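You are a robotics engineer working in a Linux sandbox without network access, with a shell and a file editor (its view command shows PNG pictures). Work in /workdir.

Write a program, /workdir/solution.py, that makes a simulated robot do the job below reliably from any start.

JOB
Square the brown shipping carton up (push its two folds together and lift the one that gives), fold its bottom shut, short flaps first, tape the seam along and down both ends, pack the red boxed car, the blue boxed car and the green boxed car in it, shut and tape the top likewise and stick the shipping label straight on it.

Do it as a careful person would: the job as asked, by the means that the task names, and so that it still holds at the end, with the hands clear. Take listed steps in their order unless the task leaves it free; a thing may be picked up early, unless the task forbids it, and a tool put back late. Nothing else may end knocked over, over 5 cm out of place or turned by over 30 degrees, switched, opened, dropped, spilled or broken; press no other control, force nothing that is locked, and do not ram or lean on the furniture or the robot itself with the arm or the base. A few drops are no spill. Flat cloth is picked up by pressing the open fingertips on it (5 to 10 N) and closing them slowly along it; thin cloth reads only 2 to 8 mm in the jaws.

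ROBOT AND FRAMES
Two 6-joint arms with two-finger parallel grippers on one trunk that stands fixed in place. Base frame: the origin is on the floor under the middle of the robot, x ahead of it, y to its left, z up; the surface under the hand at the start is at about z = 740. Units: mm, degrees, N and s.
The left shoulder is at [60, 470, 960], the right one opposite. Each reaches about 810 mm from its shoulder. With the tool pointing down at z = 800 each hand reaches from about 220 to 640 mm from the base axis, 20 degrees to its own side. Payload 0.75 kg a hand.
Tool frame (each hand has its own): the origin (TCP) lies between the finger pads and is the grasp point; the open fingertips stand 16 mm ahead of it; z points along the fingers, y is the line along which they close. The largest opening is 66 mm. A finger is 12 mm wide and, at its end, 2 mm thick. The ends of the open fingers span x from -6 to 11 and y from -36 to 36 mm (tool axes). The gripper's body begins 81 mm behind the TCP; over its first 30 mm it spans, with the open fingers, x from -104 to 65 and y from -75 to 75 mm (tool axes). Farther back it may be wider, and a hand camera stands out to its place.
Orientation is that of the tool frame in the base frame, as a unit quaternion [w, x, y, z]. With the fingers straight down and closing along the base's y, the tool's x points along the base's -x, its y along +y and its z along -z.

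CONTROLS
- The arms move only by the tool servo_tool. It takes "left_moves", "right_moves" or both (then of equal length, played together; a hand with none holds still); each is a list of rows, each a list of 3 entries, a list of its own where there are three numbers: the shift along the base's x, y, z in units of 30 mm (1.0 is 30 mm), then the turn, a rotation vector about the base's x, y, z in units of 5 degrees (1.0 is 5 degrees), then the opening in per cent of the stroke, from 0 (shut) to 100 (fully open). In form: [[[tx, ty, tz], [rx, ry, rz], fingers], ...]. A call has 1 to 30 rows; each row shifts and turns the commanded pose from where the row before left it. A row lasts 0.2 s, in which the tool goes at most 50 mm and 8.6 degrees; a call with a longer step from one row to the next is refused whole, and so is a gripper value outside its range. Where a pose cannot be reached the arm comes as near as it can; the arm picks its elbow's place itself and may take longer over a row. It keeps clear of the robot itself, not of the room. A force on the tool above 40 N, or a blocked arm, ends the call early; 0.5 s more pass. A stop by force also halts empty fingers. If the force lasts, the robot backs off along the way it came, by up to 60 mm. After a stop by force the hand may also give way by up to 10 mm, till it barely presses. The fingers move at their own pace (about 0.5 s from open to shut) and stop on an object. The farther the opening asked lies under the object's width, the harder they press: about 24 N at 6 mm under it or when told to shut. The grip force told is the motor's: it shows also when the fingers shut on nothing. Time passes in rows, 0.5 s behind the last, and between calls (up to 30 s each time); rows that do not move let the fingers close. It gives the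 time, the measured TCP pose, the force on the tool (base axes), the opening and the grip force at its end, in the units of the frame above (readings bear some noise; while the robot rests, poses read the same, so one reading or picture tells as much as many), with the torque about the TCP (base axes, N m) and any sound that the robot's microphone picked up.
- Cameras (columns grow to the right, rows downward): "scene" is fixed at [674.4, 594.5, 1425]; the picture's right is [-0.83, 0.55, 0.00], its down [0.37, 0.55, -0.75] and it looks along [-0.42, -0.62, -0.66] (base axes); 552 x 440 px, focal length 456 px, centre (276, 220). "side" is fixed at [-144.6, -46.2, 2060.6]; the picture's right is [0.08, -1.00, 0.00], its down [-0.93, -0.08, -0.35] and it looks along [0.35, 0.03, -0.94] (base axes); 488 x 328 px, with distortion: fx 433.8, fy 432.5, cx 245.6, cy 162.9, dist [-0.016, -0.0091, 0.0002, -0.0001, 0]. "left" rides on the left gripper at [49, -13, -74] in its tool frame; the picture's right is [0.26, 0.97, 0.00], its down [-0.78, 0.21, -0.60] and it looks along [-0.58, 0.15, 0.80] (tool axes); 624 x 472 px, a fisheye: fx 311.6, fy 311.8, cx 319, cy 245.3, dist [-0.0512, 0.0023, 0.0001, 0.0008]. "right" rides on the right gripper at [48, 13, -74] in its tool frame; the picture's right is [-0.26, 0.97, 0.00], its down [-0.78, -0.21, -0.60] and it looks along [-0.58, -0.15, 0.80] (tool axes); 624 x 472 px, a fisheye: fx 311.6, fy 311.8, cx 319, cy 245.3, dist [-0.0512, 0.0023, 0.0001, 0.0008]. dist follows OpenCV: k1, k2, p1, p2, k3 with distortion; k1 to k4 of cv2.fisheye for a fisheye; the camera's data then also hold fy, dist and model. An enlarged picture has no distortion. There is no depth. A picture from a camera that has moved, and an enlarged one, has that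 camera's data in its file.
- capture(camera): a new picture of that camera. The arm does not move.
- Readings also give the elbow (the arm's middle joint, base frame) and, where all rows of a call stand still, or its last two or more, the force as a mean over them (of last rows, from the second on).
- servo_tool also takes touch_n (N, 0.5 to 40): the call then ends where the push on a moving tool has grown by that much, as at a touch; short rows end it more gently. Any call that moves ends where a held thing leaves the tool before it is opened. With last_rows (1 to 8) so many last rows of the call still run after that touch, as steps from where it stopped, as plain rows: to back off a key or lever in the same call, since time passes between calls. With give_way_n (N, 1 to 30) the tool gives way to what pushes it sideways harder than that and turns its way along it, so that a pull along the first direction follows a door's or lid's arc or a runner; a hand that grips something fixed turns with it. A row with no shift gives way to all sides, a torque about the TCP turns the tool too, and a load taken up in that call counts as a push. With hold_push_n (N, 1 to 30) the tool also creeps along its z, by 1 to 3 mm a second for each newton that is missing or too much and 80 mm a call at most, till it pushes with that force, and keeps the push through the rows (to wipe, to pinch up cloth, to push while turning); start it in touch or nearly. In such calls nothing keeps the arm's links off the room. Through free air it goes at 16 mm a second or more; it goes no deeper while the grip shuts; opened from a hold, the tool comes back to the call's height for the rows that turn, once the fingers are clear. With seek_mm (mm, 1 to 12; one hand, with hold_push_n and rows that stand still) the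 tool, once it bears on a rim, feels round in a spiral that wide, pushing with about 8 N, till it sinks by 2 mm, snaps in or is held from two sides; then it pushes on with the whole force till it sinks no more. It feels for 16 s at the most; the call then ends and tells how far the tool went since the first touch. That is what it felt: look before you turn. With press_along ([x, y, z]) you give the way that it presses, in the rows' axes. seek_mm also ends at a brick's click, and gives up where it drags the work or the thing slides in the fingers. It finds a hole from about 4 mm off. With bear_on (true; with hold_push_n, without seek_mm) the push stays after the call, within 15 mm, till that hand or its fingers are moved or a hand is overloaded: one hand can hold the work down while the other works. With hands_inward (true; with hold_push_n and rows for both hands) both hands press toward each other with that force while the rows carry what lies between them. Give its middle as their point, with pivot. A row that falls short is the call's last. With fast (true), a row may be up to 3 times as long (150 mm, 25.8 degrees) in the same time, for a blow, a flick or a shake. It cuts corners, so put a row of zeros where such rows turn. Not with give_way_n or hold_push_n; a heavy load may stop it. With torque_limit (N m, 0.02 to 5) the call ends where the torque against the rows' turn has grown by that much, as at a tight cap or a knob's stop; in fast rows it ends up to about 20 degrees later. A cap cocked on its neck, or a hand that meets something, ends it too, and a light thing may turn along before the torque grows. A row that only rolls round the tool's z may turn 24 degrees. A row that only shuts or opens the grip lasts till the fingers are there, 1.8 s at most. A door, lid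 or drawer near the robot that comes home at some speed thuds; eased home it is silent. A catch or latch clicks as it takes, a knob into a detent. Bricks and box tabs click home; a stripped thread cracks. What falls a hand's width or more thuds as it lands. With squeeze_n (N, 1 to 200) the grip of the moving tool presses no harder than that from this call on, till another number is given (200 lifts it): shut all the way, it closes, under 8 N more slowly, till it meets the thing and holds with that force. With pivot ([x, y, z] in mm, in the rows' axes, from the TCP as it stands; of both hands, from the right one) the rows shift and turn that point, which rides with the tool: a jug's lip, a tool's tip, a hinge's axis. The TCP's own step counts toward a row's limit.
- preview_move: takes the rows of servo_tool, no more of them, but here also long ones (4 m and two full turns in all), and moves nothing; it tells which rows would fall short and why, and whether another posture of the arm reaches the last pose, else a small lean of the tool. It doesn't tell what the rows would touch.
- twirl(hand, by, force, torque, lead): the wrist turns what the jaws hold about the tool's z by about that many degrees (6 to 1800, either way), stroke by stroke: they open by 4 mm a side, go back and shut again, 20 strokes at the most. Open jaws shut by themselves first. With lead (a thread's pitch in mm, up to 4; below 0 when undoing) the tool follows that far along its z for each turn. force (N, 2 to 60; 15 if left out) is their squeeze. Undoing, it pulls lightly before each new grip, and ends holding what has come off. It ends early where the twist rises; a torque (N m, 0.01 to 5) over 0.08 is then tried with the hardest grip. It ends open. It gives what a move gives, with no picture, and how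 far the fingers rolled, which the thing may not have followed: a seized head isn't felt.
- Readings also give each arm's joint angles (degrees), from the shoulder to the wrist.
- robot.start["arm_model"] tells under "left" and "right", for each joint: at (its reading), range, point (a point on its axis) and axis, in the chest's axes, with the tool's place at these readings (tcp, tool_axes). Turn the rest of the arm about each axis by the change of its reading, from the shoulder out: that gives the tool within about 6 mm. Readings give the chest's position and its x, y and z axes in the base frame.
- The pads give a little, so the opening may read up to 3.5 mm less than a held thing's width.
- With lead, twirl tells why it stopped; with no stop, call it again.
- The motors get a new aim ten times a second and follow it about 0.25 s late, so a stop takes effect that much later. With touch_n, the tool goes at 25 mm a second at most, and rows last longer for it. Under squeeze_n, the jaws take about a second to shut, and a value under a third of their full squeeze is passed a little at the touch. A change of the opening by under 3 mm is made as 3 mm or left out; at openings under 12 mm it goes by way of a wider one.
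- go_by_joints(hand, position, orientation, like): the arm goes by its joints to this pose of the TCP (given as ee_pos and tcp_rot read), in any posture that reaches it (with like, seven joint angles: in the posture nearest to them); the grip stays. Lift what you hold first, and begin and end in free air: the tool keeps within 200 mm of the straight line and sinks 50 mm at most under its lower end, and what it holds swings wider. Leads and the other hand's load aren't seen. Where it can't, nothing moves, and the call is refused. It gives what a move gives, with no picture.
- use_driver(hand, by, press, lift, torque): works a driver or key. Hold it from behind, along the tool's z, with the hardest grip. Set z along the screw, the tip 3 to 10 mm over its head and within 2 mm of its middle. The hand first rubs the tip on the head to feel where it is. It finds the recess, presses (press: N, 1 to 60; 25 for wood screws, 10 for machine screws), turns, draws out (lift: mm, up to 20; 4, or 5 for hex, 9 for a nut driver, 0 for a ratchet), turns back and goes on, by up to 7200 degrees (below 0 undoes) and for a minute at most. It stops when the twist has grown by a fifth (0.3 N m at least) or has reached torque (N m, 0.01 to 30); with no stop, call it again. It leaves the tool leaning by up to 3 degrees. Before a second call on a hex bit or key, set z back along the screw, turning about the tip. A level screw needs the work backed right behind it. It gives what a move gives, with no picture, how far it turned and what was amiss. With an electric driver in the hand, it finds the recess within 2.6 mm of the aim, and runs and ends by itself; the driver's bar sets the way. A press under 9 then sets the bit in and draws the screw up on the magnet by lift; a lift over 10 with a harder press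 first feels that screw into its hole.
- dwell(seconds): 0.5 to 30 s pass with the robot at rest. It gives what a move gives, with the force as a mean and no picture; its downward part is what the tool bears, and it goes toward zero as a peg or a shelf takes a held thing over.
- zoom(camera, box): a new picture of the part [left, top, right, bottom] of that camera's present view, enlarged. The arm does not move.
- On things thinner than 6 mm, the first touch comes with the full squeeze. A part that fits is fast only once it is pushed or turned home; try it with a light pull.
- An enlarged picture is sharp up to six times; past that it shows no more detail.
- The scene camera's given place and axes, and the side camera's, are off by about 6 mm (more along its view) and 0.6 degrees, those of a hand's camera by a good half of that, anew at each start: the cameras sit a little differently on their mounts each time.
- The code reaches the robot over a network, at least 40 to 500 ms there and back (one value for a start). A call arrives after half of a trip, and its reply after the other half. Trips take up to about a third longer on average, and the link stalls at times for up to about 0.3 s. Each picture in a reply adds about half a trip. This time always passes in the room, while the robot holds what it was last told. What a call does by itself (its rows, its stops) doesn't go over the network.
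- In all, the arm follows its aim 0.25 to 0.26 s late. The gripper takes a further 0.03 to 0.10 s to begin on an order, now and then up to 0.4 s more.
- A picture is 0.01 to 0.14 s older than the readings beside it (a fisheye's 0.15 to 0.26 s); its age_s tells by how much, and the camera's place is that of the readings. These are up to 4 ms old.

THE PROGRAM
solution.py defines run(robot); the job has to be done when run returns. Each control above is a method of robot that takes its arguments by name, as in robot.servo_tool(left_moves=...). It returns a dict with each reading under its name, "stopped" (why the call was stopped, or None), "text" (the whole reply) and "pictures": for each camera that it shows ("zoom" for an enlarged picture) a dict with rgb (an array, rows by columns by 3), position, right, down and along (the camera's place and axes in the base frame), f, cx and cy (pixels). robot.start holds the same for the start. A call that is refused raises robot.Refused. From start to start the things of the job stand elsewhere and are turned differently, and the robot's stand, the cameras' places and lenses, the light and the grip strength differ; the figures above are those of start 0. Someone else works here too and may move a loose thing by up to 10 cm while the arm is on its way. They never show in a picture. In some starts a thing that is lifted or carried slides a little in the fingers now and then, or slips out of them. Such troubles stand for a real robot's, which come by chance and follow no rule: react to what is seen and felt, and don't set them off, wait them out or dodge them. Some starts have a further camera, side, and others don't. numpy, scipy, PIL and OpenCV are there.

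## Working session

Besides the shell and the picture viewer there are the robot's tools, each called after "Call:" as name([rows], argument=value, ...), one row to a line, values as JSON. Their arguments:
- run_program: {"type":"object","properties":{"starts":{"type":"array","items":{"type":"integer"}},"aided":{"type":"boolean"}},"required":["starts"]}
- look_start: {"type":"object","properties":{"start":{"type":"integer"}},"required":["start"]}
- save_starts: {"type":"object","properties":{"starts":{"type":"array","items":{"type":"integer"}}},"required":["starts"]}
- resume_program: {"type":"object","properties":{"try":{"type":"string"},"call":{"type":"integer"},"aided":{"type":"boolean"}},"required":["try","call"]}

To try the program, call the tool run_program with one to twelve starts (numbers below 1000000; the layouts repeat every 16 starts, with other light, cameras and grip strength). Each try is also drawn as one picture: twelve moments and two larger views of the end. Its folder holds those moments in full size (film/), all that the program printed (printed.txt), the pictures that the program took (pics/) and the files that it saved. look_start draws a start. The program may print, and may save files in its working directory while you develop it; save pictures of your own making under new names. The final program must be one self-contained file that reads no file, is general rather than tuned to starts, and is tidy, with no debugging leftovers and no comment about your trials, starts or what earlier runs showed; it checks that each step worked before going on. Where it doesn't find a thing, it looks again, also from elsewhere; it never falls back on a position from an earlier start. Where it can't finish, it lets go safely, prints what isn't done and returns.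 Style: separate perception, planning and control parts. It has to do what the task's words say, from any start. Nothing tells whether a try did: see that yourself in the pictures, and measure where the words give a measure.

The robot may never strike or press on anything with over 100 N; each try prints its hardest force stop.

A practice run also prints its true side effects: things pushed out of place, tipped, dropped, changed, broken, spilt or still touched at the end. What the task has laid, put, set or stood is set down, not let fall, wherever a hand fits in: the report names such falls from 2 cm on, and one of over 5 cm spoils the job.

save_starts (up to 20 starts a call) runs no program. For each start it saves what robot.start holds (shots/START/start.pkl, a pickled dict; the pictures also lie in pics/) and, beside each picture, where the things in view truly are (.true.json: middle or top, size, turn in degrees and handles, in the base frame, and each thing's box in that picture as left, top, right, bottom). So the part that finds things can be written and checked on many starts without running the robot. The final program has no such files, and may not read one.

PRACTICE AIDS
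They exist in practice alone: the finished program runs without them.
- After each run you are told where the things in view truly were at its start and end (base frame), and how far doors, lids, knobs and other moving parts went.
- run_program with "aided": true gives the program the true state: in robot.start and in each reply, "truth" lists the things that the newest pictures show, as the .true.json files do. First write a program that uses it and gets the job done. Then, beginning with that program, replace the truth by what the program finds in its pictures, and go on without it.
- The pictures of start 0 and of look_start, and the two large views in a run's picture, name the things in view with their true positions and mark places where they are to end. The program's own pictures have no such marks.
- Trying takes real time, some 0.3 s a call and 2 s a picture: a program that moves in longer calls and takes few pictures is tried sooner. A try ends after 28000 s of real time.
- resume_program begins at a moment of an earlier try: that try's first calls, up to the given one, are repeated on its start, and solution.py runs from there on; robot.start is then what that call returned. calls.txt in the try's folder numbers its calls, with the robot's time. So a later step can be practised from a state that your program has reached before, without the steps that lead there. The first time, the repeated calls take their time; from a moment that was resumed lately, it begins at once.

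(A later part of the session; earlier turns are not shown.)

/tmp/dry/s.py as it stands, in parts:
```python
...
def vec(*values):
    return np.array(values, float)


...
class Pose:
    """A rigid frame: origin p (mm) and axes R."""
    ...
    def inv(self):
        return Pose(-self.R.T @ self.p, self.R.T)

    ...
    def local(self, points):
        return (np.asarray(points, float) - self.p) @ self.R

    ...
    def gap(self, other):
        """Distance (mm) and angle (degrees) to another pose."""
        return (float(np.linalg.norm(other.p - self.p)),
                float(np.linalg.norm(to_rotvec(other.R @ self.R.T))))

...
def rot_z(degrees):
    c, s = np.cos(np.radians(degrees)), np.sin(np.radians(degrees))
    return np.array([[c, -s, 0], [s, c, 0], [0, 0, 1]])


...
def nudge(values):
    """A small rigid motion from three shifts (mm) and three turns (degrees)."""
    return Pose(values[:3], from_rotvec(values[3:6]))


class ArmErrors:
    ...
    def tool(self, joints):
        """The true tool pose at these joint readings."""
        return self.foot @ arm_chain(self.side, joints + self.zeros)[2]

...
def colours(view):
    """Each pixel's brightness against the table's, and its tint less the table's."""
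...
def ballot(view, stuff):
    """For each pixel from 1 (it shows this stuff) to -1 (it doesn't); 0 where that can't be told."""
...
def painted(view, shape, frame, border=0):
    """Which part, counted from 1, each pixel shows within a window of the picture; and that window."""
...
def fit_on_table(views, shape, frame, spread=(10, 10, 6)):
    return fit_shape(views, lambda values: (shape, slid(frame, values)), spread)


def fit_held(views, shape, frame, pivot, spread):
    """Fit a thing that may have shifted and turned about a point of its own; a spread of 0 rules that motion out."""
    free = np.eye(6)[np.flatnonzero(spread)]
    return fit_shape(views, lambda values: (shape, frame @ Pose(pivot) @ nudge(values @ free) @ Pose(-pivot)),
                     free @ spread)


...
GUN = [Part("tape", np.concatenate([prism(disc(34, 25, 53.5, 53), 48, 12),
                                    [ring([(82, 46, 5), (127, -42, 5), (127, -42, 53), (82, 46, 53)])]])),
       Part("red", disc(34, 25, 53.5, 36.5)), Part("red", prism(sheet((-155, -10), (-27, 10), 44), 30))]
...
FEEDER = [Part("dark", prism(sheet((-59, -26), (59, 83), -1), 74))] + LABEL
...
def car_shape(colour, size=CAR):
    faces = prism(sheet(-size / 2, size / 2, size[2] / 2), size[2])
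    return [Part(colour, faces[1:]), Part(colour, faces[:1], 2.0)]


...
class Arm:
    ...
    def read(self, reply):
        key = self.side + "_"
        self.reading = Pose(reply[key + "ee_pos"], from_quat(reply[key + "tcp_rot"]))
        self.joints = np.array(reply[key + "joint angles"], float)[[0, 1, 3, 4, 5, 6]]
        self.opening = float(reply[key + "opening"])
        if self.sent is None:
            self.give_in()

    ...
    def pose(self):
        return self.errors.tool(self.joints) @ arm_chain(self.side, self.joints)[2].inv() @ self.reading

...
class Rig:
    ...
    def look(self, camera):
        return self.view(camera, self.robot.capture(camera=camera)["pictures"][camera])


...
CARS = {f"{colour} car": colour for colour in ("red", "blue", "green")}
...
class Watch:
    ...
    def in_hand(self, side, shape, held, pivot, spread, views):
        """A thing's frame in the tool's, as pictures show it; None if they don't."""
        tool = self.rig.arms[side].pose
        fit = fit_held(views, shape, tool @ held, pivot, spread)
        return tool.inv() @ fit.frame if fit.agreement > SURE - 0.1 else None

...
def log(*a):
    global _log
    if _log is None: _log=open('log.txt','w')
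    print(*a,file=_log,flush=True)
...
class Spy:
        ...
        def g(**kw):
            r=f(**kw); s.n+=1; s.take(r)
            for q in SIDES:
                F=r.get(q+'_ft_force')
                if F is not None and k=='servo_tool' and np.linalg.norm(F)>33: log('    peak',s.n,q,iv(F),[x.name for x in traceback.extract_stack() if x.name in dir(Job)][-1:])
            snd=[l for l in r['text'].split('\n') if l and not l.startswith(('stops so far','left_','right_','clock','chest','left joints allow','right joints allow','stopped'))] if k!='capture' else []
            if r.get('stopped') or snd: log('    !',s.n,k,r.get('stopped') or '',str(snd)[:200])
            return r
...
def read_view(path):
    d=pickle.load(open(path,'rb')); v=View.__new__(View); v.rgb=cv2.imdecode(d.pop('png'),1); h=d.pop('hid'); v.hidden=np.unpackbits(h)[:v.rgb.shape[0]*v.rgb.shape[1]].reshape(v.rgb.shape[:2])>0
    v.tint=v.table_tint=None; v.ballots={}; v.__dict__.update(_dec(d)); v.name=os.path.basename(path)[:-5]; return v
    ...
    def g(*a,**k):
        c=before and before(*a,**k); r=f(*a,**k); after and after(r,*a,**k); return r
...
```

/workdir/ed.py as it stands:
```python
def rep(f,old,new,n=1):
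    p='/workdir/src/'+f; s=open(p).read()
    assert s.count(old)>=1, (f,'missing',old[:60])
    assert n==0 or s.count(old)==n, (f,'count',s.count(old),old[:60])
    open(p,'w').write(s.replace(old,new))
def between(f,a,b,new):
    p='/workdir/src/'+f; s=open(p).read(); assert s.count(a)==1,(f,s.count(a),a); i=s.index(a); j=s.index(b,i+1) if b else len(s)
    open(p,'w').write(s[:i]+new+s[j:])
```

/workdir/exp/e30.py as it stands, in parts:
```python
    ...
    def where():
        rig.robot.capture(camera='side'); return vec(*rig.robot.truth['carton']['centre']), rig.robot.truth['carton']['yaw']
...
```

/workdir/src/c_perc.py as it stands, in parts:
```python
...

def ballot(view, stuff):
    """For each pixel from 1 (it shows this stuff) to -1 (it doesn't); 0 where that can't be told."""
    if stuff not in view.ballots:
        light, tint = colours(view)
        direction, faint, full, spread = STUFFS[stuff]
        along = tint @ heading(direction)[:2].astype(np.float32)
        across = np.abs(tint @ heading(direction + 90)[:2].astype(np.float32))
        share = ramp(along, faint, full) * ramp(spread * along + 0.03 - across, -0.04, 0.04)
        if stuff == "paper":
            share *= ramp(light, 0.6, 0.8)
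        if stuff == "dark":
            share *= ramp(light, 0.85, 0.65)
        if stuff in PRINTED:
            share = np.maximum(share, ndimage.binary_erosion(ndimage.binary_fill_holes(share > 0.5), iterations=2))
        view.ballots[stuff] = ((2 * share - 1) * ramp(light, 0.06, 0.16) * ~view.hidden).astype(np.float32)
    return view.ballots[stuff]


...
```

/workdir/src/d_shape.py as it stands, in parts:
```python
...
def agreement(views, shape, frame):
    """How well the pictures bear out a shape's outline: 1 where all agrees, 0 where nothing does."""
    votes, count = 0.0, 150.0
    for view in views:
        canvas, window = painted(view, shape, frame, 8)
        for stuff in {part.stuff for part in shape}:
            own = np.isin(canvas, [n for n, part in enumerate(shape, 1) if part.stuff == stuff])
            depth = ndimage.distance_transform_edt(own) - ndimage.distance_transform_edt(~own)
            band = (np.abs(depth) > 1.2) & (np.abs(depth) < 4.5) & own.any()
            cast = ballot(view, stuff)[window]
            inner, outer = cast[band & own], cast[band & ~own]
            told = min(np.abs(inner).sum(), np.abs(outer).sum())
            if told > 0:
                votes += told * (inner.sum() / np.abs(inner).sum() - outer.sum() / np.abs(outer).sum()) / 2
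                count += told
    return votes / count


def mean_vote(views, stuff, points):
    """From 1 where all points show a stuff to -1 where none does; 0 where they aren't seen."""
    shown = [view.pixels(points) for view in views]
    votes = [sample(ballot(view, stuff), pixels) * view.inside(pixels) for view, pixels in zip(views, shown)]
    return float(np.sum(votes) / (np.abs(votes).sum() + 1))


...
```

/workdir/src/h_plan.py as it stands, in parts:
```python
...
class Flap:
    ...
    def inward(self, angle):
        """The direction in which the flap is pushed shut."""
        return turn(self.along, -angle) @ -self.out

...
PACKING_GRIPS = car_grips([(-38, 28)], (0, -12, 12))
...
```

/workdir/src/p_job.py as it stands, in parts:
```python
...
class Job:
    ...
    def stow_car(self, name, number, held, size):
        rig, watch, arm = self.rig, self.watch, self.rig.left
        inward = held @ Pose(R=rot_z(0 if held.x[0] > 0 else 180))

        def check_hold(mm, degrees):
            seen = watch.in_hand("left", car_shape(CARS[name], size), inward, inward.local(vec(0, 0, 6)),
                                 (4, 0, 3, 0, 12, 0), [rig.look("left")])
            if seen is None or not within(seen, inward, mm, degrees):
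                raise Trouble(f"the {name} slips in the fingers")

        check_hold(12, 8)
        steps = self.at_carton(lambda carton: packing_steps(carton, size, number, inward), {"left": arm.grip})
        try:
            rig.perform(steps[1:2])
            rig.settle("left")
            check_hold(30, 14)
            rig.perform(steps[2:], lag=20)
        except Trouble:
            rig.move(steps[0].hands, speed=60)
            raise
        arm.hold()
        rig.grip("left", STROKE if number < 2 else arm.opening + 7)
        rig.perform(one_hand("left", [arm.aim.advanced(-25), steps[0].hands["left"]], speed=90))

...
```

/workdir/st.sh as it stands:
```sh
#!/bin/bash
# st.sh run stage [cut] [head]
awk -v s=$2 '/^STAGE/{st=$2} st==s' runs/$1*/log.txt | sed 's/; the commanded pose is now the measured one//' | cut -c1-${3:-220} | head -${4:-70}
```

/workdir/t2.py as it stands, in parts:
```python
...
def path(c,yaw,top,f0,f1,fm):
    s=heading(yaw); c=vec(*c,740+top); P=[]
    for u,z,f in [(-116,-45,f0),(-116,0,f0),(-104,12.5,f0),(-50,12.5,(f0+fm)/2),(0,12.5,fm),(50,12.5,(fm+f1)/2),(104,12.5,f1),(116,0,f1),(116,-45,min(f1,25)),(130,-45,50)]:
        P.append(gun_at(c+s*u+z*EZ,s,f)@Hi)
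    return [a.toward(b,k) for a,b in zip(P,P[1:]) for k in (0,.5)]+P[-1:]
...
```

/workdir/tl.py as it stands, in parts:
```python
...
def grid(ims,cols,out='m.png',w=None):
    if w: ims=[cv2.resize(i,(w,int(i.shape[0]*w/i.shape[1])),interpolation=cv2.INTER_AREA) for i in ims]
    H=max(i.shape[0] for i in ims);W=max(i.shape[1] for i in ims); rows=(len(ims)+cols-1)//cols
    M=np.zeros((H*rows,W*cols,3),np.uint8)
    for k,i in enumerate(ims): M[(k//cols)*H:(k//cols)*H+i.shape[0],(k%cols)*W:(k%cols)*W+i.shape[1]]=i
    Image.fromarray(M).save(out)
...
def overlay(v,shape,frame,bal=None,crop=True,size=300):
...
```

```bash
cd /workdir && cat > /tmp/c2.py <<'E'
import sys,re; sys.path.insert(0,'/workdir')
from tl import *
def agree(views, shape, frame, K=1):
    votes, count = 0.0, 150.0
    for view in views:
        k=max(1,K/np.linalg.norm(view.pose.p-frame.p))
        canvas, window = painted(view, shape, frame, int(8*k))
        for stuff in {part.stuff for part in shape}:
            own = np.isin(canvas, [n for n, part in enumerate(shape, 1) if part.stuff == stuff])
            depth = (ndimage.distance_transform_edt(own) - ndimage.distance_transform_edt(~own))/k
            band = (np.abs(depth) > 1.2) & (np.abs(depth) < 4.5) & own.any()
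            cast = ballot(view, stuff)[window]
            inner, outer = cast[band & own], cast[band & ~own]
            told = min(np.abs(inner).sum(), np.abs(outer).sum())
            if told > 0:
                votes += told * (inner.sum() / np.abs(inner).sum() - outer.sum() / np.abs(outer).sum()) / 2
                count += told
    return votes / count
held=PACKING_GRIPS[0][0].level.inv(); inward = held @ Pose(R=rot_z(0 if held.x[0] > 0 else 180))
rows=[]
for d in sorted(glob.glob('runs/11[2-9]_*')+glob.glob('runs/12[0-5]_*')):
    try: L=open(d+'/log.txt').read()
    except: continue
    for m in re.finditer(r'fit in_hand (red|blue|green) (\d+)l .* a(\d\.\d+) (.*)',L):
        c,n,a,rest=m.groups()
        if float(a)>0.57 and int(n)%5: continue
        v=read_view(f'{d}/v{n}left.view'); tool=v.extra['arms']['left']; sh=car_shape(c); F=tool@inward; piv=inward.local(vec(0,0,6))
        f=fit_held([v],sh,F,piv,(4,0,3,0,12,0)); g=fit_held([v],sh,F,piv,(4,1.5,3,0,12,0))
        print(d[5:],c,n,a,'| %.2f %.2f'%(f.agreement,agree([v],sh,f.frame,180)),'| y %.2f %.2f'%(g.agreement,agree([v],sh,g.frame,180)),np.round(g.values,1),'gap %.0f %.0f'%g.frame.gap(F),'nom %.2f'%agree([v],sh,F,180),'dist %.0f'%np.linalg.norm(v.pose.p-F.p),rest[-7:],flush=True)
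E
python3 /tmp/c2.py 2>&1 | cut -c1-150 | tee /tmp/c2.txt | sort -k4 -n | head -48
```

```text
125_start94 red 0480 0.19 | 0.19 0.51 | y 0.50 0.75 [-1.8  2.2  1.   4.1] gap 4 4 nom 0.20 dist 81  tilt40
122_start84 green 0523 0.29 | 0.29 0.36 | y 0.41 0.56 [-0.5  2.6 -4.4 17.3] gap 16 17 nom 0.43 dist 81 1 tilt0
125_start94 red 0448 0.30 | 0.30 0.49 | y 0.48 0.75 [-6.1  2.3  3.1  2. ] gap 7 2 nom 0.13 dist 81  tilt40
122_start80 blue 0499 0.32 | 0.32 0.45 | y 0.41 0.60 [-1.6  2.  -3.7 15. ] gap 14 15 nom 0.37 dist 77 0 tilt0
125_start94 red 0509 0.33 | 0.33 0.50 | y 0.47 0.78 [-0.6  2.3  1.9  3.7] gap 3 4 nom 0.23 dist 81  tilt40
115_start52 red 0447 0.34 | 0.34 0.74 | y 0.89 0.95 [-2.1  1.1  1.4 -0.9] gap 3 1 nom 0.46 dist 76  tilt31
117_start70 red 0409 0.34 | 0.34 0.48 | y 0.63 0.82 [ 4.6 -4.5  3.7 -2.2] gap 8 2 nom 0.35 dist 78  tilt31
122_start81 red 0433 0.37 | 0.37 0.45 | y 0.54 0.76 [ 0.5 -3.5  4.  -5.3] gap 8 5 nom 0.53 dist 74  tilt31
115_start60 red 0428 0.42 | 0.42 0.56 | y 0.56 0.82 [ 2.1 -2.5 -0.3  3.4] gap 4 3 nom 0.53 dist 76  tilt23
122_start83 blue 0444 0.45 | 0.45 0.61 | y 0.61 0.84 [-0.7 -1.7  1.6  4.6] gap 3 5 nom 0.39 dist 81 1 tilt9
125_start92 blue 0463 0.45 | 0.45 0.60 | y 0.56 0.86 [-0.4  1.8  0.7  2.1] gap 2 2 nom 0.34 dist 75  tilt22
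115_start60 red 0416 0.46 | 0.46 0.60 | y 0.65 0.87 [ 1.4 -1.7 -1.1  2.2] gap 3 2 nom 0.47 dist 77 1 tilt8
122_start83 blue 0450 0.46 | 0.46 0.62 | y 0.74 0.87 [-4.2 -1.3  0.6  3.1] gap 5 3 nom 0.39 dist 80  tilt40
125_start92 blue 0454 0.46 | 0.46 0.63 | y 0.62 0.87 [0.9 1.5 1.6 2.5] gap 2 2 nom 0.43 dist 75 2 tilt9
125_start92 green 0485 0.46 | 0.46 0.59 | y 0.55 0.81 [-1.3  1.9  0.2  2.9] gap 3 3 nom 0.36 dist 76  tilt11
125_start92 green 0491 0.46 | 0.46 0.60 | y 0.52 0.79 [-2.1  1.7  0.   3.8] gap 4 4 nom 0.48 dist 75  tilt11
125_start94 red 0440 0.48 | 0.48 0.57 | y 0.61 0.81 [-6.6  2.6  2.3  2.3] gap 8 2 nom 0.16 dist 81  tilt10
125_start94 red 0501 0.48 | 0.48 0.58 | y 0.64 0.85 [-0.2  2.5  0.9  4. ] gap 3 4 nom 0.23 dist 81  tilt10
115_start51 blue 0469 0.49 | 0.49 0.59 | y 0.44 0.68 [ 6.  -3.4  0.2 13.8] gap 9 14 nom 0.13 dist 80  tilt42
115_start51 blue 0462 0.50 | 0.50 0.58 | y 0.49 0.70 [ 2.5 -2.4 -1.2 11.1] gap 8 11 nom 0.14 dist 81  tilt14
125_start94 red 0471 0.50 | 0.50 0.58 | y 0.62 0.82 [-4.   2.3  0.3  4.5] gap 6 5 nom 0.25 dist 81  tilt10
112_start39 green 0528 0.54 | 0.54 0.79 | y 0.92 0.97 [-0.5  1.   0.2 -0.1] gap 1 0 nom 0.81 dist 75 1 tilt0
115_start51 red 0442 0.54 | 0.54 0.64 | y 0.91 0.96 [-2.3  1.4  0.4 -0.8] gap 3 1 nom 0.63 dist 81  tilt31
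115_start60 green 0495 0.54 | 0.54 0.77 | y 0.81 0.94 [ 1.6 -1.  -0.7  0.9] gap 2 1 nom 0.72 dist 76 0 tilt5
115_start50 red 0442 0.55 | 0.55 0.72 | y 0.78 0.87 [ 1.7 -1.1  2.2  0.7] gap 3 1 nom 0.48 dist 82  tilt31
115_start52 blue 0473 0.55 | 0.55 0.74 | y 0.92 0.96 [-2.8  1.2 -0.4 -0.1] gap 3 0 nom 0.69 dist 75 0 tilt1
112_start41 blue 0485 0.56 | 0.56 0.75 | y 0.79 0.83 [ 2.1 -0.3 -1.   1.3] gap 3 1 nom 0.48 dist 77  tilt32
117_start73 red 0459 0.56 | 0.56 0.77 | y 0.73 0.89 [ 0.1 -0.8  1.4  0.7] gap 1 1 nom 0.65 dist 72  tilt31
112_start38 green 0553 0.57 | 0.57 0.65 | y 0.84 0.95 [ 0.6 -1.4  1.2  1. ] gap 2 1 nom 0.49 dist 80 1 tilt0
112_start39 blue 0498 0.57 | 0.57 0.82 | y 0.89 0.97 [ 0.4  0.8 -0.  -0. ] gap 1 0 nom 0.84 dist 75 1 tilt0
112_start39 green 0539 0.57 | 0.57 0.57 | y 0.46 0.69 [ 7.5  1.2 -2.5 -2.5] gap 8 3 nom 0.58 dist 75 1 tilt1
113_start48 red 0447 0.57 | 0.57 0.80 | y 0.84 0.95 [-1.2 -0.9 -0.1  0.5] gap 2 1 nom 0.79 dist 81 1 tilt0
122_start83 green 0468 0.57 | 0.57 0.75 | y 0.86 0.90 [-3.2  0.9  1.  -0.9] gap 3 1 nom 0.52 dist 80 1 tilt0
122_start83 red 0424 0.57 | 0.57 0.70 | y 0.61 0.74 [ 0.4 -1.1  3.  -3.7] gap 6 4 nom 0.46 dist 80  tilt31
115_start52 green 0510 0.58 | 0.58 0.83 | y 0.92 0.96 [-3.1  0.8  0.4 -0.3] gap 3 0 nom 0.78 dist 76 1 tilt1
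115_start51 green 0490 0.59 | 0.59 0.65 | y 0.88 0.90 [-3.2  1.2  1.1 -0.6] gap 4 1 nom 0.55 dist 81 0 tilt0
122_start82 blue 0485 0.61 | 0.61 0.65 | y 0.87 0.97 [ 1.  -1.9 -0.5  0.6] gap 2 1 nom 0.64 dist 75 0 tilt0
117_start73 red 0450 0.63 | 0.63 0.71 | y 0.76 0.94 [ 4.1 -1.3  1.7  2.4] gap 4 2 nom 0.73 dist 72 0 tilt0
115_start50 blue 0485 0.64 | 0.64 0.86 | y 0.85 0.95 [ 2.1 -0.7 -0.1  1.7] gap 2 2 nom 0.74 dist 81 0 tilt0
115_start52 red 0435 0.64 | 0.64 0.75 | y 0.89 0.96 [ 1.1 -1.1  1.2 -0.4] gap 2 0 nom 0.59 dist 75 1 tilt2
112_start39 blue 0505 0.65 | 0.65 0.87 | y 0.91 0.96 [-0.4  0.7 -0.7 -0.6] gap 1 1 nom 0.90 dist 75  tilt31
112_start42 blue 0470 0.65 | 0.65 0.75 | y 0.82 0.95 [-0.9  1.1  0.9 -0.3] gap 2 0 nom 0.72 dist 82  tilt31
115_start60 blue 0450 0.65 | 0.65 0.82 | y 0.91 0.96 [ 1.3 -0.8  0.8 -0.1] gap 2 0 nom 0.78 dist 76 0 tilt0
119_start74 green 0535 0.66 | 0.66 0.76 | y 0.90 0.96 [ 1.3 -1.   0.6  0.5] gap 2 0 nom 0.74 dist 83 1 tilt0
125_start88 green 0515 0.66 | 0.66 0.82 | y 0.91 0.96 [-0.5  0.9 -0.8 10.6] gap 8 11 nom 0.30 dist 72  tilt11
125_start90 blue 0445 0.67 | 0.67 0.90 | y 0.91 0.97 [ 0.6 -0.6  0.8  0.1] gap 1 0 nom 0.86 dist 70 0 tilt0
122_start80 blue 0530 0.69 | 0.69 0.75 | y 0.83 0.95 [ 1.  -1.1  2.1  1.6] gap 2 2 nom 0.48 dist 77  tilt31
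113_start48 blue 0485 0.71 | 0.71 0.81 | y 0.88 0.96 [ 2.5 -1.  -0.   0.4] gap 3 0 nom 0.81 dist 81  tilt31
```

```bash
cd /workdir && cat > /tmp/c3.py <<'E'
import sys,re; sys.path.insert(0,'/workdir')
from tl import *
held=PACKING_GRIPS[0][0].level.inv(); inward = held @ Pose(R=rot_z(0 if held.x[0] > 0 else 180))
ims=[];b=[]
for d,n,c in (('122_start80','0499','blue'),('122_start84','0523','green'),('125_start88','0515','green'),('115_start51','0462','blue')):
    v=read_view(f'runs/{d}/v{n}left.view'); F=v.extra['arms']['left']@inward
    print(d,F.p,[ (k,t) for k,t in v.extra['truth'].items() if k.startswith(c)])
    ims.append(cv2.resize(overlay(v,car_shape(c),F,crop=False),(390,295),interpolation=cv2.INTER_AREA)); b.append(cv2.resize(overlay(v,car_shape(c),F,c,crop=False),(390,295),interpolation=cv2.INTER_AREA))
grid(ims+b,4)
E
python3 /tmp/c3.py | cut -c1-330; ./st.sh 122_start80 8 150 14
```

```text
122_start80 [335.4 291.8 860.3] [('blue boxed car', {'name': 'blue boxed car', 'centre': [339.0, 291.0, 861.0], 'size': [122.0, 52.0, 43.0], 'yaw': -86.0, 'tilt': 0, 'foot_top_z': [840.0, 883.0]})]
122_start84 [527.7 329.1 859.2] [('green boxed car', {'name': 'green boxed car', 'centre': [531.0, 328.0, 860.0], 'size': [122.0, 52.0, 43.0], 'yaw': -61.0, 'tilt': 0, 'foot_top_z': [838.0, 882.0]})]
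125_start88 [380.5 -14.4 838.8] [('green boxed car', {'name': 'green boxed car', 'centre': [375.0, -13.0, 832.0], 'size': [122.0, 52.0, 43.0], 'yaw': 97.0, 'tilt': 11, 'foot_top_z': [799.0, 865.0]})]
115_start51 [344.1 361.6 858.4] [('blue boxed car', {'name': 'blue boxed car', 'centre': [336.0, 364.0, 854.0], 'size': [122.0, 52.0, 43.0], 'yaw': 171.0, 'tilt': 14, 'foot_top_z': [820.0, 888.0]})]
STAGE 8 packing the blue car call 486 clock 1217.0 cpu 213
  chose best_place (409,13,848)-114 20
  fit find blue 0489l (334,291,762)94 d [-1.1 14.  -0.1] a0.41 err(-3,1,0) -1 tilt0
  spot blue (335,290,762)90
  fit find blue 0489l (334,291,762)94 d [-0.9  1.1  4.2] a0.40 err(-3,1,0) -0 tilt0
  fit find blue 0489l,0491l (334,291,762)94 d [-1.1 14.1  0.2] a0.51 err(-3,1,0) -0 tilt0
  spot blue (335,290,762)90
  fit find blue 0489l,0491l (334,291,762)94 d [-0.7  1.1  4.2] a0.50 err(-3,1,0) -0 tilt0
  fit stayed blue 0494l (335,291,762)94 d [ 1.2 -0.5 -0. ] a0.92 err(-2,0,0) -0 tilt0
   do reach_for 2206 #495 (1,0,0)
   do reach_for 2208 #496 (1,-1,1)
   grip left 34 49.9 32.5N
   do lift 2219 #498 (0,-1,1)
  fit in_hand blue 0499l (336,286,846)94 d [-0.1 -4.  17.6] a0.32 err(-2,-4,-15) 0 tilt0
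```

View /workdir/m.png

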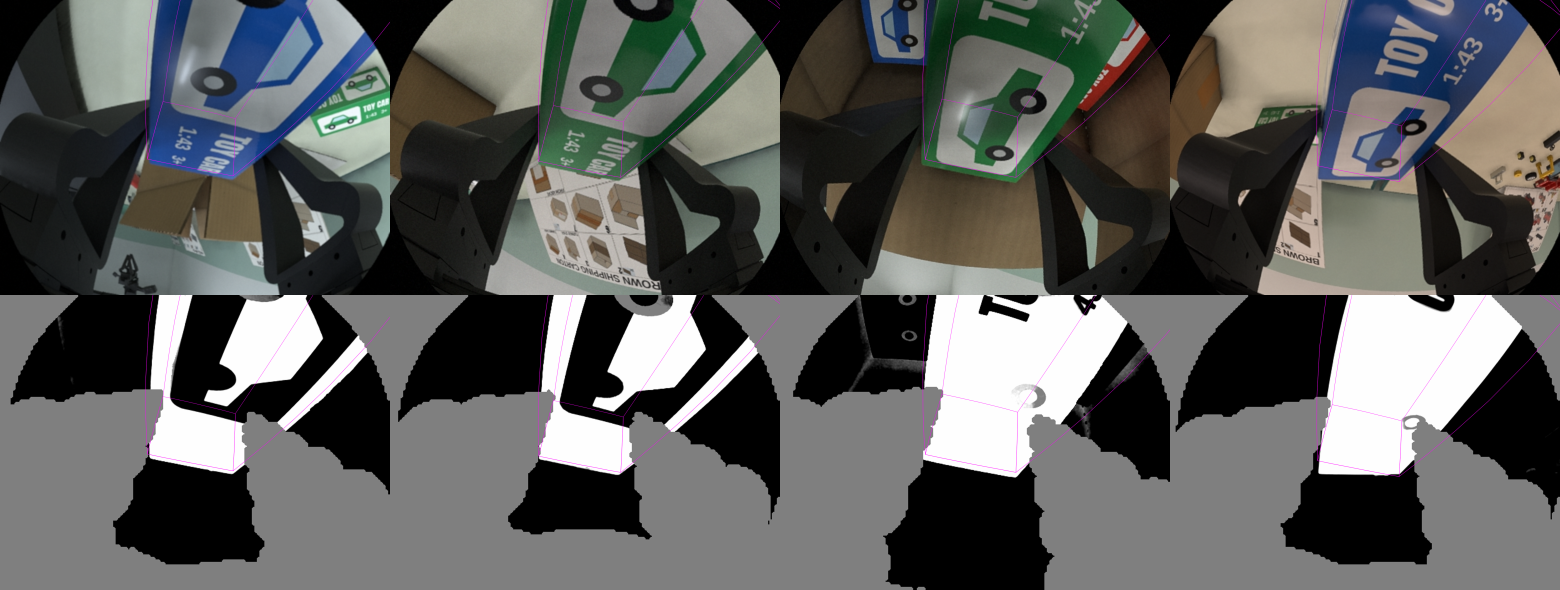

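```bash
cd /workdir && sed -n 140,168p src/d_shape.py; grep -n "def without" -B2 -A16 src/b_cam.py; grep -n "hidden" src/b_cam.py
```

```text
                cv2.fillPoly(canvas, [np.int32((face[:, 1::-1] / cell + reach) * 16)], number, cv2.LINE_8, 4)
        for number, (part, plan) in enumerate(zip(shape, plans), 1):
            alike = np.isin(canvas, [n for n, other in enumerate(shape, 1) if other.stuff == part.stuff])
            own, around = canvas == number, ndimage.binary_dilation(alike, iterations=4) & ~alike
            if own.any():
                kernel = np.float32(own / own.sum() - around / around.sum())
                score = score + cv2.filter2D(plan, -1, kernel, borderType=cv2.BORDER_CONSTANT)
        i, j = np.unravel_index(np.where(allowed, score, -np.inf).argmax(), X.shape)
        best = max(best, (score[i, j], Pose((xs[i], ys[j], height), rot_z(yaw))), key=lambda pair: pair[0])
    return best[1]


# ---------------------------------------------------------------- perception: the things' shapes

CAR = vec(122, 52, 43)
LABEL_HEIGHT = TABLE + 75
FLAT_CARTON = [Part("card", sheet((-LONG / 2, -126), (LONG / 2 + SHORT, 126), 9))]
# The gun's frame lies on the outer face of its side plate, x along the handle toward the roller and z along the roller.
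GUN = [Part("tape", np.concatenate([prism(disc(34, 25, 53.5, 53), 48, 12),
                                    [ring([(82, 46, 5), (127, -42, 5), (127, -42, 53), (82, 46, 53)])]])),
       Part("red", disc(34, 25, 53.5, 36.5)), Part("red", prism(sheet((-155, -10), (-27, 10), 44), 30))]
# The label's y points from its free end into the feeder.
LABEL = [Part("paper", sheet((-38, -57), (38, 57), 0))]
FEEDER = [Part("dark", prism(sheet((-59, -26), (59, 83), -1), 74))] + LABEL
# The leaflet's frame lies in the middle of its board's foot, y away from the robot.
LEAFLET_TOP = vec(0, 124, 265)
LEAFLET = [Part("paper", ring([(-210, 0, 0), (210, 0, 0), LEAFLET_TOP + 210 * EX, LEAFLET_TOP - 210 * EX])[None])]


54-        return d @ (pose or self.pose).R.T
55-
56:    def without(self, balls):
57-        """The same view, blind to what lies behind these balls (x, y, z, radius) or outside a fisheye's circle."""
58-        step = 4
59-        grid = np.stack(np.meshgrid(*[np.arange(step / 2, n, step) - 0.5 for n in self.size]), -1)
60-        rays, offsets = self.rays(grid), balls[:, :3] - self.pose.p
61-        distance = np.linalg.norm(offsets, axis=1)
62-        apart = distance > 1.5 * balls[:, 3]
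63-        edge = np.sqrt(np.maximum(distance ** 2 - (1.15 * balls[:, 3] + 1.5) ** 2, 0))
64-        hidden = (rays @ offsets[apart].T > edge[apart]).any(-1)
65-        if self.fisheye:
66-            hidden |= np.linalg.norm(grid - self.c, axis=-1) > 0.5 * self.size[0]
67-        view = copy(self)
68-        view.hidden = self.hidden | (cv2.resize(hidden.astype(np.float32), self.rgb.shape[1::-1]) > 0.25)
69-        view.ballots = {}
70-        return view
71-
72-    def inside(self, pixels, margin=2):
17:        self.hidden = np.zeros(self.rgb.shape[:2], bool)
64:        hidden = (rays @ offsets[apart].T > edge[apart]).any(-1)
66:            hidden |= np.linalg.norm(grid - self.c, axis=-1) > 0.5 * self.size[0]
68:        view.hidden = self.hidden | (cv2.resize(hidden.astype(np.float32), self.rgb.shape[1::-1]) > 0.25)
```

```bash
cd /workdir && cat > /tmp/e.py <<'E'
import sys; sys.path.insert(0,'/workdir')
from ed import *
rep('c_perc.py','''def ballot(view, stuff):
''','''def enclosed(own, hidden):
    """The pixels of a mask and those that it surrounds: wholly, or for the most part where the rest is out of sight."""
    patches, count = ndimage.label(~own & ~hidden)
    rims = (patches > 0) & ~ndimage.binary_erosion(patches > 0)
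    shared, whole = (np.bincount(patches[rim], minlength=count + 1) for rim in (rims & ndimage.binary_dilation(own), rims))
    return ndimage.binary_fill_holes(own) | (shared > 0.75 * whole)[patches]


def ballot(view, stuff):
''')
rep('c_perc.py','ndimage.binary_erosion(ndimage.binary_fill_holes(share > 0.5), iterations=2))','ndimage.binary_erosion(enclosed(share > 0.5, view.hidden), iterations=2))')
rep('d_shape.py','''        canvas, window = painted(view, shape, frame, 8)
''','''        nearness = max(1.0, 160 / np.linalg.norm(view.pose.p - frame.p))
        canvas, window = painted(view, shape, frame, int(8 * nearness))
''')
rep('d_shape.py','''            depth = ndimage.distance_transform_edt(own) - ndimage.distance_transform_edt(~own)
''','''            depth = (ndimage.distance_transform_edt(own) - ndimage.distance_transform_edt(~own)) / nearness
''')
rep('p_job.py','(4, 0, 3, 0, 12, 0)','(4, 1.5, 3, 0, 12, 0)')
E
python3 /tmp/e.py; cat > /tmp/c2.py <<'E'
import sys,re; sys.path.insert(0,'/workdir')
from tl import *
held=PACKING_GRIPS[0][0].level.inv(); inward = held @ Pose(R=rot_z(0 if held.x[0] > 0 else 180))
rows=[]
for d in sorted(glob.glob('runs/11[2-9]_*')+glob.glob('runs/12[0-5]_*')):
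    try: L=open(d+'/log.txt').read()
    except: continue
    for m in re.finditer(r'fit in_hand (red|blue|green) (\d+)l .* a(\d\.\d+) (.*)',L):
        c,n,a,rest=m.groups()
        v=read_view(f'{d}/v{n}left.view'); tool=v.extra['arms']['left']; sh=car_shape(c); F=tool@inward; piv=inward.local(vec(0,0,6))
        g=fit_held([v],sh,F,piv,(4,1.5,3,0,12,0)); t=v.extra['truth'].get(c+' boxed car')
        tilt=np.degrees(np.arccos(g.frame.z[2])); nom=np.degrees(np.arccos(F.z[2]))
        print(d[5:],c,n,a,'| %.2f'%g.agreement,'gap %.0f %.0f'%g.frame.gap(F),np.round(g.values,1),'tilt fit %.0f nom %.0f true'%(tilt,nom),t and t['tilt'],flush=True)
E
python3 /tmp/c2.py > /tmp/c2.txt 2>&1; wc -l /tmp/c2.txt; sort -k6 -n /tmp/c2.txt | head -12; echo;  sort -k9 -n -r /tmp/c2.txt | head -22; echo; sort -k8 -n -r /tmp/c2.txt | head -6
```

```text
196 /tmp/c2.txt
125_start95 red 0426 0.64 | 0.41 gap 27 17 [  2.1 -12.2  12.1 -16.9] tilt fit 35 nom 31 true 31
117_start74 red 0428 0.60 | 0.54 gap 34 18 [ 15.3 -12.5  13.9 -18.3] tilt fit 35 nom 31 true 31
122_start83 red 0424 0.57 | 0.61 gap 35 18 [ 16.4 -11.   15.4 -17.9] tilt fit 35 nom 31 true 31
117_start73 red 0459 0.56 | 0.62 gap 22 15 [  4.7  -7.8   9.8 -14.7] tilt fit 34 nom 31 true 31
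115_start51 blue 0469 0.49 | 0.64 gap 9 14 [ 6.  -3.4  0.2 13.8] tilt fit 34 nom 31 true 42
115_start51 blue 0462 0.50 | 0.66 gap 8 11 [ 2.5 -2.4 -1.2 11.1] tilt fit 11 nom 0 true 14
112_start39 green 0539 0.57 | 0.67 gap 8 3 [ 7.5  1.2 -2.5 -2.5] tilt fit 3 nom 0 true 1
125_start92 red 0420 0.87 | 0.72 gap 27 17 [ 10.1  -8.4  11.5 -16.8] tilt fit 35 nom 31 true 31
122_start81 red 0433 0.37 | 0.76 gap 37 18 [ 17.1 -13.9  16.  -17.7] tilt fit 35 nom 31 true 31
125_start94 red 0480 0.19 | 0.76 gap 26 17 [  2.8  -7.7  13.3 -16.9] tilt fit 35 nom 31 true 40
125_start94 red 0448 0.30 | 0.78 gap 27 18 [  3.2  -7.9  13.5 -18.3] tilt fit 35 nom 31 true 40
125_start88 red 0448 0.75 | 0.79 gap 27 16 [  9.5  -8.6  12.3 -16.3] tilt fit 34 nom 31 true 31

125_start93 red 0437 0.60 | 0.80 gap 31 22 [  7.  -12.   12.9 -21.7] tilt fit 37 nom 31 true 31
115_start50 red 0442 0.55 | 0.87 gap 31 21 [  5.7 -12.1  13.3 -21. ] tilt fit 37 nom 31 true 31
122_start84 red 0474 0.63 | 0.89 gap 26 20 [  3.6  -8.3  10.7 -20.4] tilt fit 36 nom 31 true 30
117_start70 red 0409 0.34 | 0.86 gap 43 20 [ 22.9 -15.9  18.2 -20. ] tilt fit 36 nom 31 true 31
125_start94 red 0509 0.33 | 0.80 gap 26 18 [  1.9  -7.8  13.1 -17.7] tilt fit 35 nom 31 true 40
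125_start94 red 0448 0.30 | 0.78 gap 27 18 [  3.2  -7.9  13.5 -18.3] tilt fit 35 nom 31 true 40
122_start83 red 0424 0.57 | 0.61 gap 35 18 [ 16.4 -11.   15.4 -17.9] tilt fit 35 nom 31 true 31
122_start81 red 0433 0.37 | 0.76 gap 37 18 [ 17.1 -13.9  16.  -17.7] tilt fit 35 nom 31 true 31
117_start74 red 0428 0.60 | 0.54 gap 34 18 [ 15.3 -12.5  13.9 -18.3] tilt fit 35 nom 31 true 31
125_start95 red 0426 0.64 | 0.41 gap 27 17 [  2.1 -12.2  12.1 -16.9] tilt fit 35 nom 31 true 31
125_start94 red 0480 0.19 | 0.76 gap 26 17 [  2.8  -7.7  13.3 -16.9] tilt fit 35 nom 31 true 40
125_start92 red 0420 0.87 | 0.72 gap 27 17 [ 10.1  -8.4  11.5 -16.8] tilt fit 35 nom 31 true 31
125_start88 red 0448 0.75 | 0.79 gap 27 16 [  9.5  -8.6  12.3 -16.3] tilt fit 34 nom 31 true 31
117_start73 red 0459 0.56 | 0.62 gap 22 15 [  4.7  -7.8   9.8 -14.7] tilt fit 34 nom 31 true 31
115_start51 blue 0469 0.49 | 0.64 gap 9 14 [ 6.  -3.4  0.2 13.8] tilt fit 34 nom 31 true 42
125_start88 green 0515 0.66 | 0.96 gap 8 11 [-0.5  0.9 -0.8 10.6] tilt fit 11 nom 0 true 11
115_start51 blue 0462 0.50 | 0.66 gap 8 11 [ 2.5 -2.4 -1.2 11.1] tilt fit 11 nom 0 true 14
112_start38 red 0473 0.62 | 0.88 gap 5 7 [ 4.8 -1.8  0.6  6.6] tilt fit 31 nom 31 true 31
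125_start94 red 0471 0.50 | 0.80 gap 6 5 [-4.   2.3  0.3  4.5] tilt fit 4 nom 0 true 10
122_start83 blue 0444 0.45 | 0.82 gap 3 5 [-0.7 -1.7  1.6  4.6] tilt fit 4 nom 0 true 9
125_start94 red 0501 0.48 | 0.83 gap 3 4 [-0.2  2.5  0.9  4. ] tilt fit 4 nom 0 true 10
125_start92 green 0491 0.46 | 0.79 gap 4 4 [-1.6  1.5  0.2  4.1] tilt fit 4 nom 0 true 11

117_start70 red 0409 0.34 | 0.86 gap 43 20 [ 22.9 -15.9  18.2 -20. ] tilt fit 36 nom 31 true 31
122_start81 red 0433 0.37 | 0.76 gap 37 18 [ 17.1 -13.9  16.  -17.7] tilt fit 35 nom 31 true 31
122_start83 red 0424 0.57 | 0.61 gap 35 18 [ 16.4 -11.   15.4 -17.9] tilt fit 35 nom 31 true 31
117_start74 red 0428 0.60 | 0.54 gap 34 18 [ 15.3 -12.5  13.9 -18.3] tilt fit 35 nom 31 true 31
125_start93 red 0437 0.60 | 0.80 gap 31 22 [  7.  -12.   12.9 -21.7] tilt fit 37 nom 31 true 31
115_start50 red 0442 0.55 | 0.87 gap 31 21 [  5.7 -12.1  13.3 -21. ] tilt fit 37 nom 31 true 31
```

```bash
cd /workdir && cat > /tmp/c3.py <<'E'
import sys,re; sys.path.insert(0,'/workdir')
from tl import *
held=PACKING_GRIPS[0][0].level.inv(); inward = held @ Pose(R=rot_z(0 if held.x[0] > 0 else 180))
ims=[];b=[]
for d,n,c in (('125_start95','0426','red'),('117_start70','0409','red'),('122_start83','0424','red'),('125_start92','0420','red')):
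    v=read_view(f'runs/{d}/v{n}left.view'); F=v.extra['arms']['left']@inward
    l,t=colours(v); print(d,'car',np.round(np.median(t[250:280,260:340].reshape(-1,2),0),2),'card right',np.round(np.median(t[150:200,520:560].reshape(-1,2),0),2),np.round(np.median(l[150:200,520:560]),2),'card left',np.round(np.median(t[60:130,120:200].reshape(-1,2),0),2).tolist(),'below',np.round(np.median(t[320:350,250:330].reshape(-1,2),0),2).tolist())
    ims.append(cv2.resize(overlay(v,car_shape(c),F,crop=False),(390,295),interpolation=cv2.INTER_AREA)); b.append(cv2.resize(overlay(v,car_shape(c),F,c,crop=False),(390,295),interpolation=cv2.INTER_AREA))
grid(ims+b,4)
E
python3 /tmp/c3.py | cut -c1-330
```

```text
125_start95 car [ 0.9 -0.1] card right [ 0.4 -0.2] 0.26 card left [0.1899999976158142, -0.17000000178813934] below [0.20000000298023224, -0.1599999964237213]
117_start70 car [0.2 0. ] card right [ 0.4 -0.2] 0.2 card left [0.18000000715255737, -0.15000000596046448] below [0.1899999976158142, -0.14000000059604645]
122_start83 car [ 0.5 -0.1] card right [ 0.3 -0.2] 0.22 card left [0.18000000715255737, -0.15000000596046448] below [0.1899999976158142, -0.14000000059604645]
125_start92 car [ 0.7 -0.1] card right [ 0.4 -0.2] 0.24 card left [0.18000000715255737, -0.15000000596046448] below [0.20999999344348907, -0.15000000596046448]
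```

View /workdir/m.png

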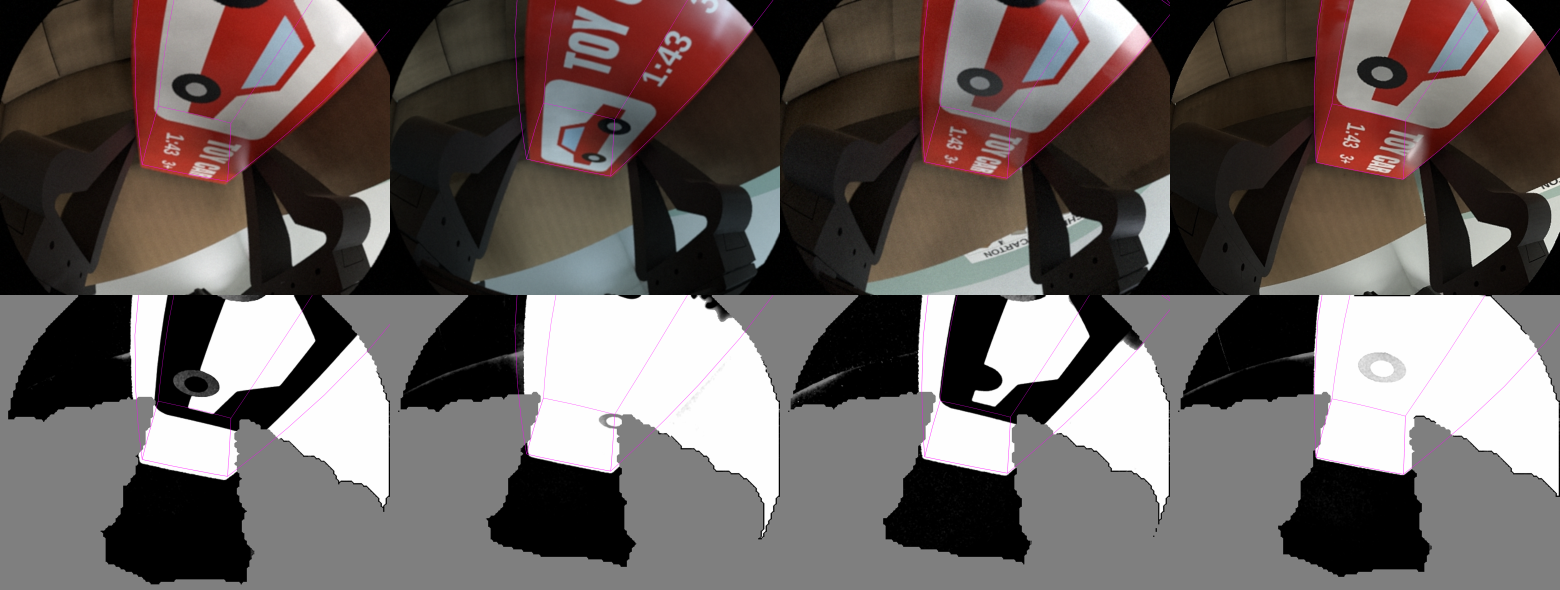

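```bash
cd /workdir && cp old/v122/c_perc.py src/c_perc.py && cat > /tmp/e.py <<'E'
import sys; sys.path.insert(0,'/workdir')
from ed import *
rep('d_shape.py','''def mean_vote(views, stuff, points):
''','''def close_up(view, shape, frame):
    """The view of a printed box that is so near that it leaves the picture; its print counts as its colour."""
    stuff, view = shape[0].stuff, copy(view)
    canvas, window = painted(view, shape, frame)
    patches, _ = ndimage.label(ndimage.binary_opening(ballot(view, stuff) > 0.9, iterations=4))
    own = np.uint8(np.isin(patches, patches[window][canvas > 0]) & (patches > 0))
    if own.any():
        cv2.fillConvexPoly(own, cv2.convexHull(cv2.findNonZero(own)), 1)
    view.ballots = {stuff: np.float32(np.where(own, ~view.hidden, -np.abs(ballot(view, stuff))))}
    return view


def mean_vote(views, stuff, points):
''')
E
python3 /tmp/e.py; sed -i 's/g=fit_held(\[v\],/g=fit_held([close_up(v,sh,F)],/' /tmp/c2.py
python3 /tmp/c2.py > /tmp/c2.txt 2>&1; wc -l /tmp/c2.txt; sort -k6 -n /tmp/c2.txt | head -8; echo;  sort -k9 -n -r /tmp/c2.txt | head -16; echo; sort -k8 -n -r /tmp/c2.txt | head -6
```

```text
196 /tmp/c2.txt
125_start94 red 0480 0.19 | 0.64 gap 3 2 [-2.   1.3  2.7  1.8] tilt fit 31 nom 31 true 40
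115_start51 blue 0462 0.50 | 0.65 gap 8 12 [ 2.4 -2.5 -0.6 11.7] tilt fit 12 nom 0 true 14
115_start51 blue 0469 0.49 | 0.65 gap 8 14 [ 5.9 -3.4  0.5 13.7] tilt fit 34 nom 31 true 42
125_start94 red 0509 0.33 | 0.74 gap 5 3 [5.2 1.7 3.4 2.8] tilt fit 31 nom 31 true 40
125_start92 green 0491 0.46 | 0.77 gap 4 3 [-1.8  1.6 -0.1  3.4] tilt fit 4 nom 0 true 11
125_start94 red 0501 0.48 | 0.77 gap 6 3 [-4.4  2.3  0.   3. ] tilt fit 3 nom 0 true 10
125_start92 green 0485 0.46 | 0.79 gap 3 3 [-1.   1.9  0.7  3.3] tilt fit 3 nom 0 true 11
125_start94 red 0440 0.48 | 0.79 gap 7 2 [-6.2  2.5  2.5  2.4] tilt fit 3 nom 0 true 10

115_start51 blue 0469 0.49 | 0.65 gap 8 14 [ 5.9 -3.4  0.5 13.7] tilt fit 34 nom 31 true 42
115_start51 blue 0462 0.50 | 0.65 gap 8 12 [ 2.4 -2.5 -0.6 11.7] tilt fit 12 nom 0 true 14
125_start88 green 0515 0.66 | 0.96 gap 8 10 [-0.6  0.9 -0.8 10.4] tilt fit 11 nom 0 true 11
112_start38 red 0473 0.62 | 0.87 gap 4 6 [ 1.8 -1.6  0.   6.2] tilt fit 31 nom 31 true 31
125_start94 red 0471 0.50 | 0.80 gap 6 5 [-4.   2.3  0.3  4.6] tilt fit 4 nom 0 true 10
122_start81 red 0433 0.37 | 0.84 gap 9 5 [ 2.7 -3.5  4.9 -4.8] tilt fit 31 nom 31 true 31
122_start83 red 0424 0.57 | 0.86 gap 6 4 [ 1.  -1.4  3.5 -4. ] tilt fit 31 nom 31 true 31
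122_start83 blue 0450 0.46 | 0.84 gap 3 4 [-1.7 -1.4  1.5  3.9] tilt fit 31 nom 31 true 40
122_start83 blue 0444 0.45 | 0.83 gap 3 4 [-1.5 -1.7  1.9  4.5] tilt fit 4 nom 0 true 9
115_start60 red 0428 0.42 | 0.80 gap 4 4 [ 2.3 -2.6 -0.   3.6] tilt fit 31 nom 31 true 23
125_start94 red 0509 0.33 | 0.74 gap 5 3 [5.2 1.7 3.4 2.8] tilt fit 31 nom 31 true 40
125_start94 red 0501 0.48 | 0.77 gap 6 3 [-4.4  2.3  0.   3. ] tilt fit 3 nom 0 true 10
125_start94 red 0448 0.30 | 0.80 gap 6 3 [-3.9  2.5  3.9  3.1] tilt fit 31 nom 31 true 40
125_start93 red 0437 0.60 | 0.93 gap 3 3 [-0.9  0.7 -0.4  3.5] tilt fit 31 nom 31 true 31
125_start92 green 0491 0.46 | 0.77 gap 4 3 [-1.8  1.6 -0.1  3.4] tilt fit 4 nom 0 true 11
125_start92 green 0485 0.46 | 0.79 gap 3 3 [-1.   1.9  0.7  3.3] tilt fit 3 nom 0 true 11

122_start81 red 0433 0.37 | 0.84 gap 9 5 [ 2.7 -3.5  4.9 -4.8] tilt fit 31 nom 31 true 31
117_start70 red 0409 0.34 | 0.85 gap 9 3 [ 4.5 -4.8  3.9 -2.8] tilt fit 31 nom 31 true 31
125_start88 green 0515 0.66 | 0.96 gap 8 10 [-0.6  0.9 -0.8 10.4] tilt fit 11 nom 0 true 11
115_start51 blue 0469 0.49 | 0.65 gap 8 14 [ 5.9 -3.4  0.5 13.7] tilt fit 34 nom 31 true 42
115_start51 blue 0462 0.50 | 0.65 gap 8 12 [ 2.4 -2.5 -0.6 11.7] tilt fit 12 nom 0 true 14
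125_start94 red 0440 0.48 | 0.79 gap 7 2 [-6.2  2.5  2.5  2.4] tilt fit 3 nom 0 true 10
```

```bash
cd /workdir && grep -H "fit in_hand \(red\|blue\|green\)" runs/0*/log.txt runs/10*/log.txt runs/11[01]*/log.txt 2>/dev/null | grep -v "tilt[0-3]$\|tilt3[012]$" | sed 's/runs.//; s/.log.txt://' | cut -c1-140 | head -20; grep -l "slips in" runs/*/log.txt | tr '\n' ' '
```

```text
runs/112_start41/log.txt runs/122_start80/log.txt runs/122_start84/log.txt runs/125_start94/log.txt 
```

```bash
cd /workdir && cat > /tmp/e.py <<'E'
import sys; sys.path.insert(0,'/workdir')
from ed import *
rep('p_job.py','''            seen = watch.in_hand("left", car_shape(CARS[name], size), inward, inward.local(vec(0, 0, 6)),
                                 (4, 1.5, 3, 0, 12, 0), [rig.look("left")])
''','''            shape = car_shape(CARS[name], size)
            seen = watch.in_hand("left", shape, inward, inward.local(vec(0, 0, 6)), (4, 1.5, 3, 0, 12, 0),
                                 [close_up(rig.look("left"), shape, arm.pose @ inward)])
''')
rep('p_job.py','check_hold(12, 8)','check_hold(15, 12)')
rep('p_job.py','check_hold(30, 14)','check_hold(30, 18)')
E
python3 /tmp/e.py; cat > /tmp/c4.py <<'E'
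import sys,re; sys.path.insert(0,'/workdir')
from tl import *
held=PACKING_GRIPS[0][0].level.inv(); inward = held @ Pose(R=rot_z(0 if held.x[0] > 0 else 180)); piv=inward.local(vec(0,0,6))
for d,n,c in (('125_start95','0426','red'),('122_start80','0499','blue'),('122_start84','0523','green')):
    v=read_view(f'runs/{d}/v{n}left.view'); sh=car_shape(c); out=[]
    for x in ([0,0,0,0,-25,0],[0,0,0,0,-45,0],[0,0,0,0,20,0],[20,0,0,0,0,0],[-20,0,0,0,0,0],[0,0,15,0,0,0]):
        F=v.extra['arms']['left']@inward@Pose(piv)@nudge(vec(*x))@Pose(-piv); g=fit_held([close_up(v,sh,F)],sh,F,piv,(4,1.5,3,0,12,0)); out.append('%.0f/%.0f a%.2f'%(*g.frame.gap(F),g.agreement))
    print(d,out)
# effect of nearness on other fits
import re
for d in sorted(glob.glob('runs/125_*')):
    L=open(d+'/log.txt').read(); out=[]
    for m in re.finditer(r'fit (stayed|find) (red|blue|green|dark|tape) (\d+)([lr]) \((-?\d+),(-?\d+),(-?\d+)\)(-?\d+) .* a(\d\.\d+)',L):
        who,c,n,s,x,y,z,yaw,a=m.groups(); v=read_view(glob.glob(f'{d}/v{n}{s}*.view')[0]); sh={'dark':FEEDER,'tape':GUN}.get(c) or car_shape(c); F=Pose((int(x),int(y),int(z)),rot_z(int(yaw)))
        D=np.linalg.norm(v.pose.p-F.p)
        if D<160: out.append('%s %.0f %s>%.2f'%(c,D,a,fit_on_table([v],sh,F,(1,1,1)).agreement))
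    print(d[-2:],'; '.join(out))
E
python3 /tmp/c4.py | cut -c1-250
```

```text
125_start95 ['17/22 a0.93', '53/44 a0.70', '6/10 a0.71', '9/1 a0.86', '3/5 a0.86', '13/0 a0.90']
122_start80 ['17/25 a0.96', '37/133 a0.57', '6/4 a0.80', '9/5 a0.83', '10/1 a0.95', '17/5 a0.84']
122_start84 ['15/26 a0.94', '19/131 a0.44', '6/6 a0.83', '8/4 a0.85', '4/2 a0.79', '15/2 a0.90']
88 red 131 0.91>0.93; blue 118 0.17>0.20; blue 131 0.92>0.93; green 129 0.91>0.92
90 red 129 0.91>0.93; blue 128 0.92>0.93; green 152 0.94>0.93; green 126 0.91>0.92; dark 151 0.54>0.55
92 red 134 0.91>0.93; blue 136 0.92>0.93; green 135 0.91>0.92
93 red 141 0.92>0.93; blue 142 0.92>0.93; green 137 0.73>0.75
94 red 140 0.92>0.93; red 141 0.92>0.93; red 139 0.92>0.94; blue 141 0.92>0.93; green 137 0.88>0.90
95 red 133 0.92>0.93; blue 134 0.91>0.91; green 135 0.90>0.93
```

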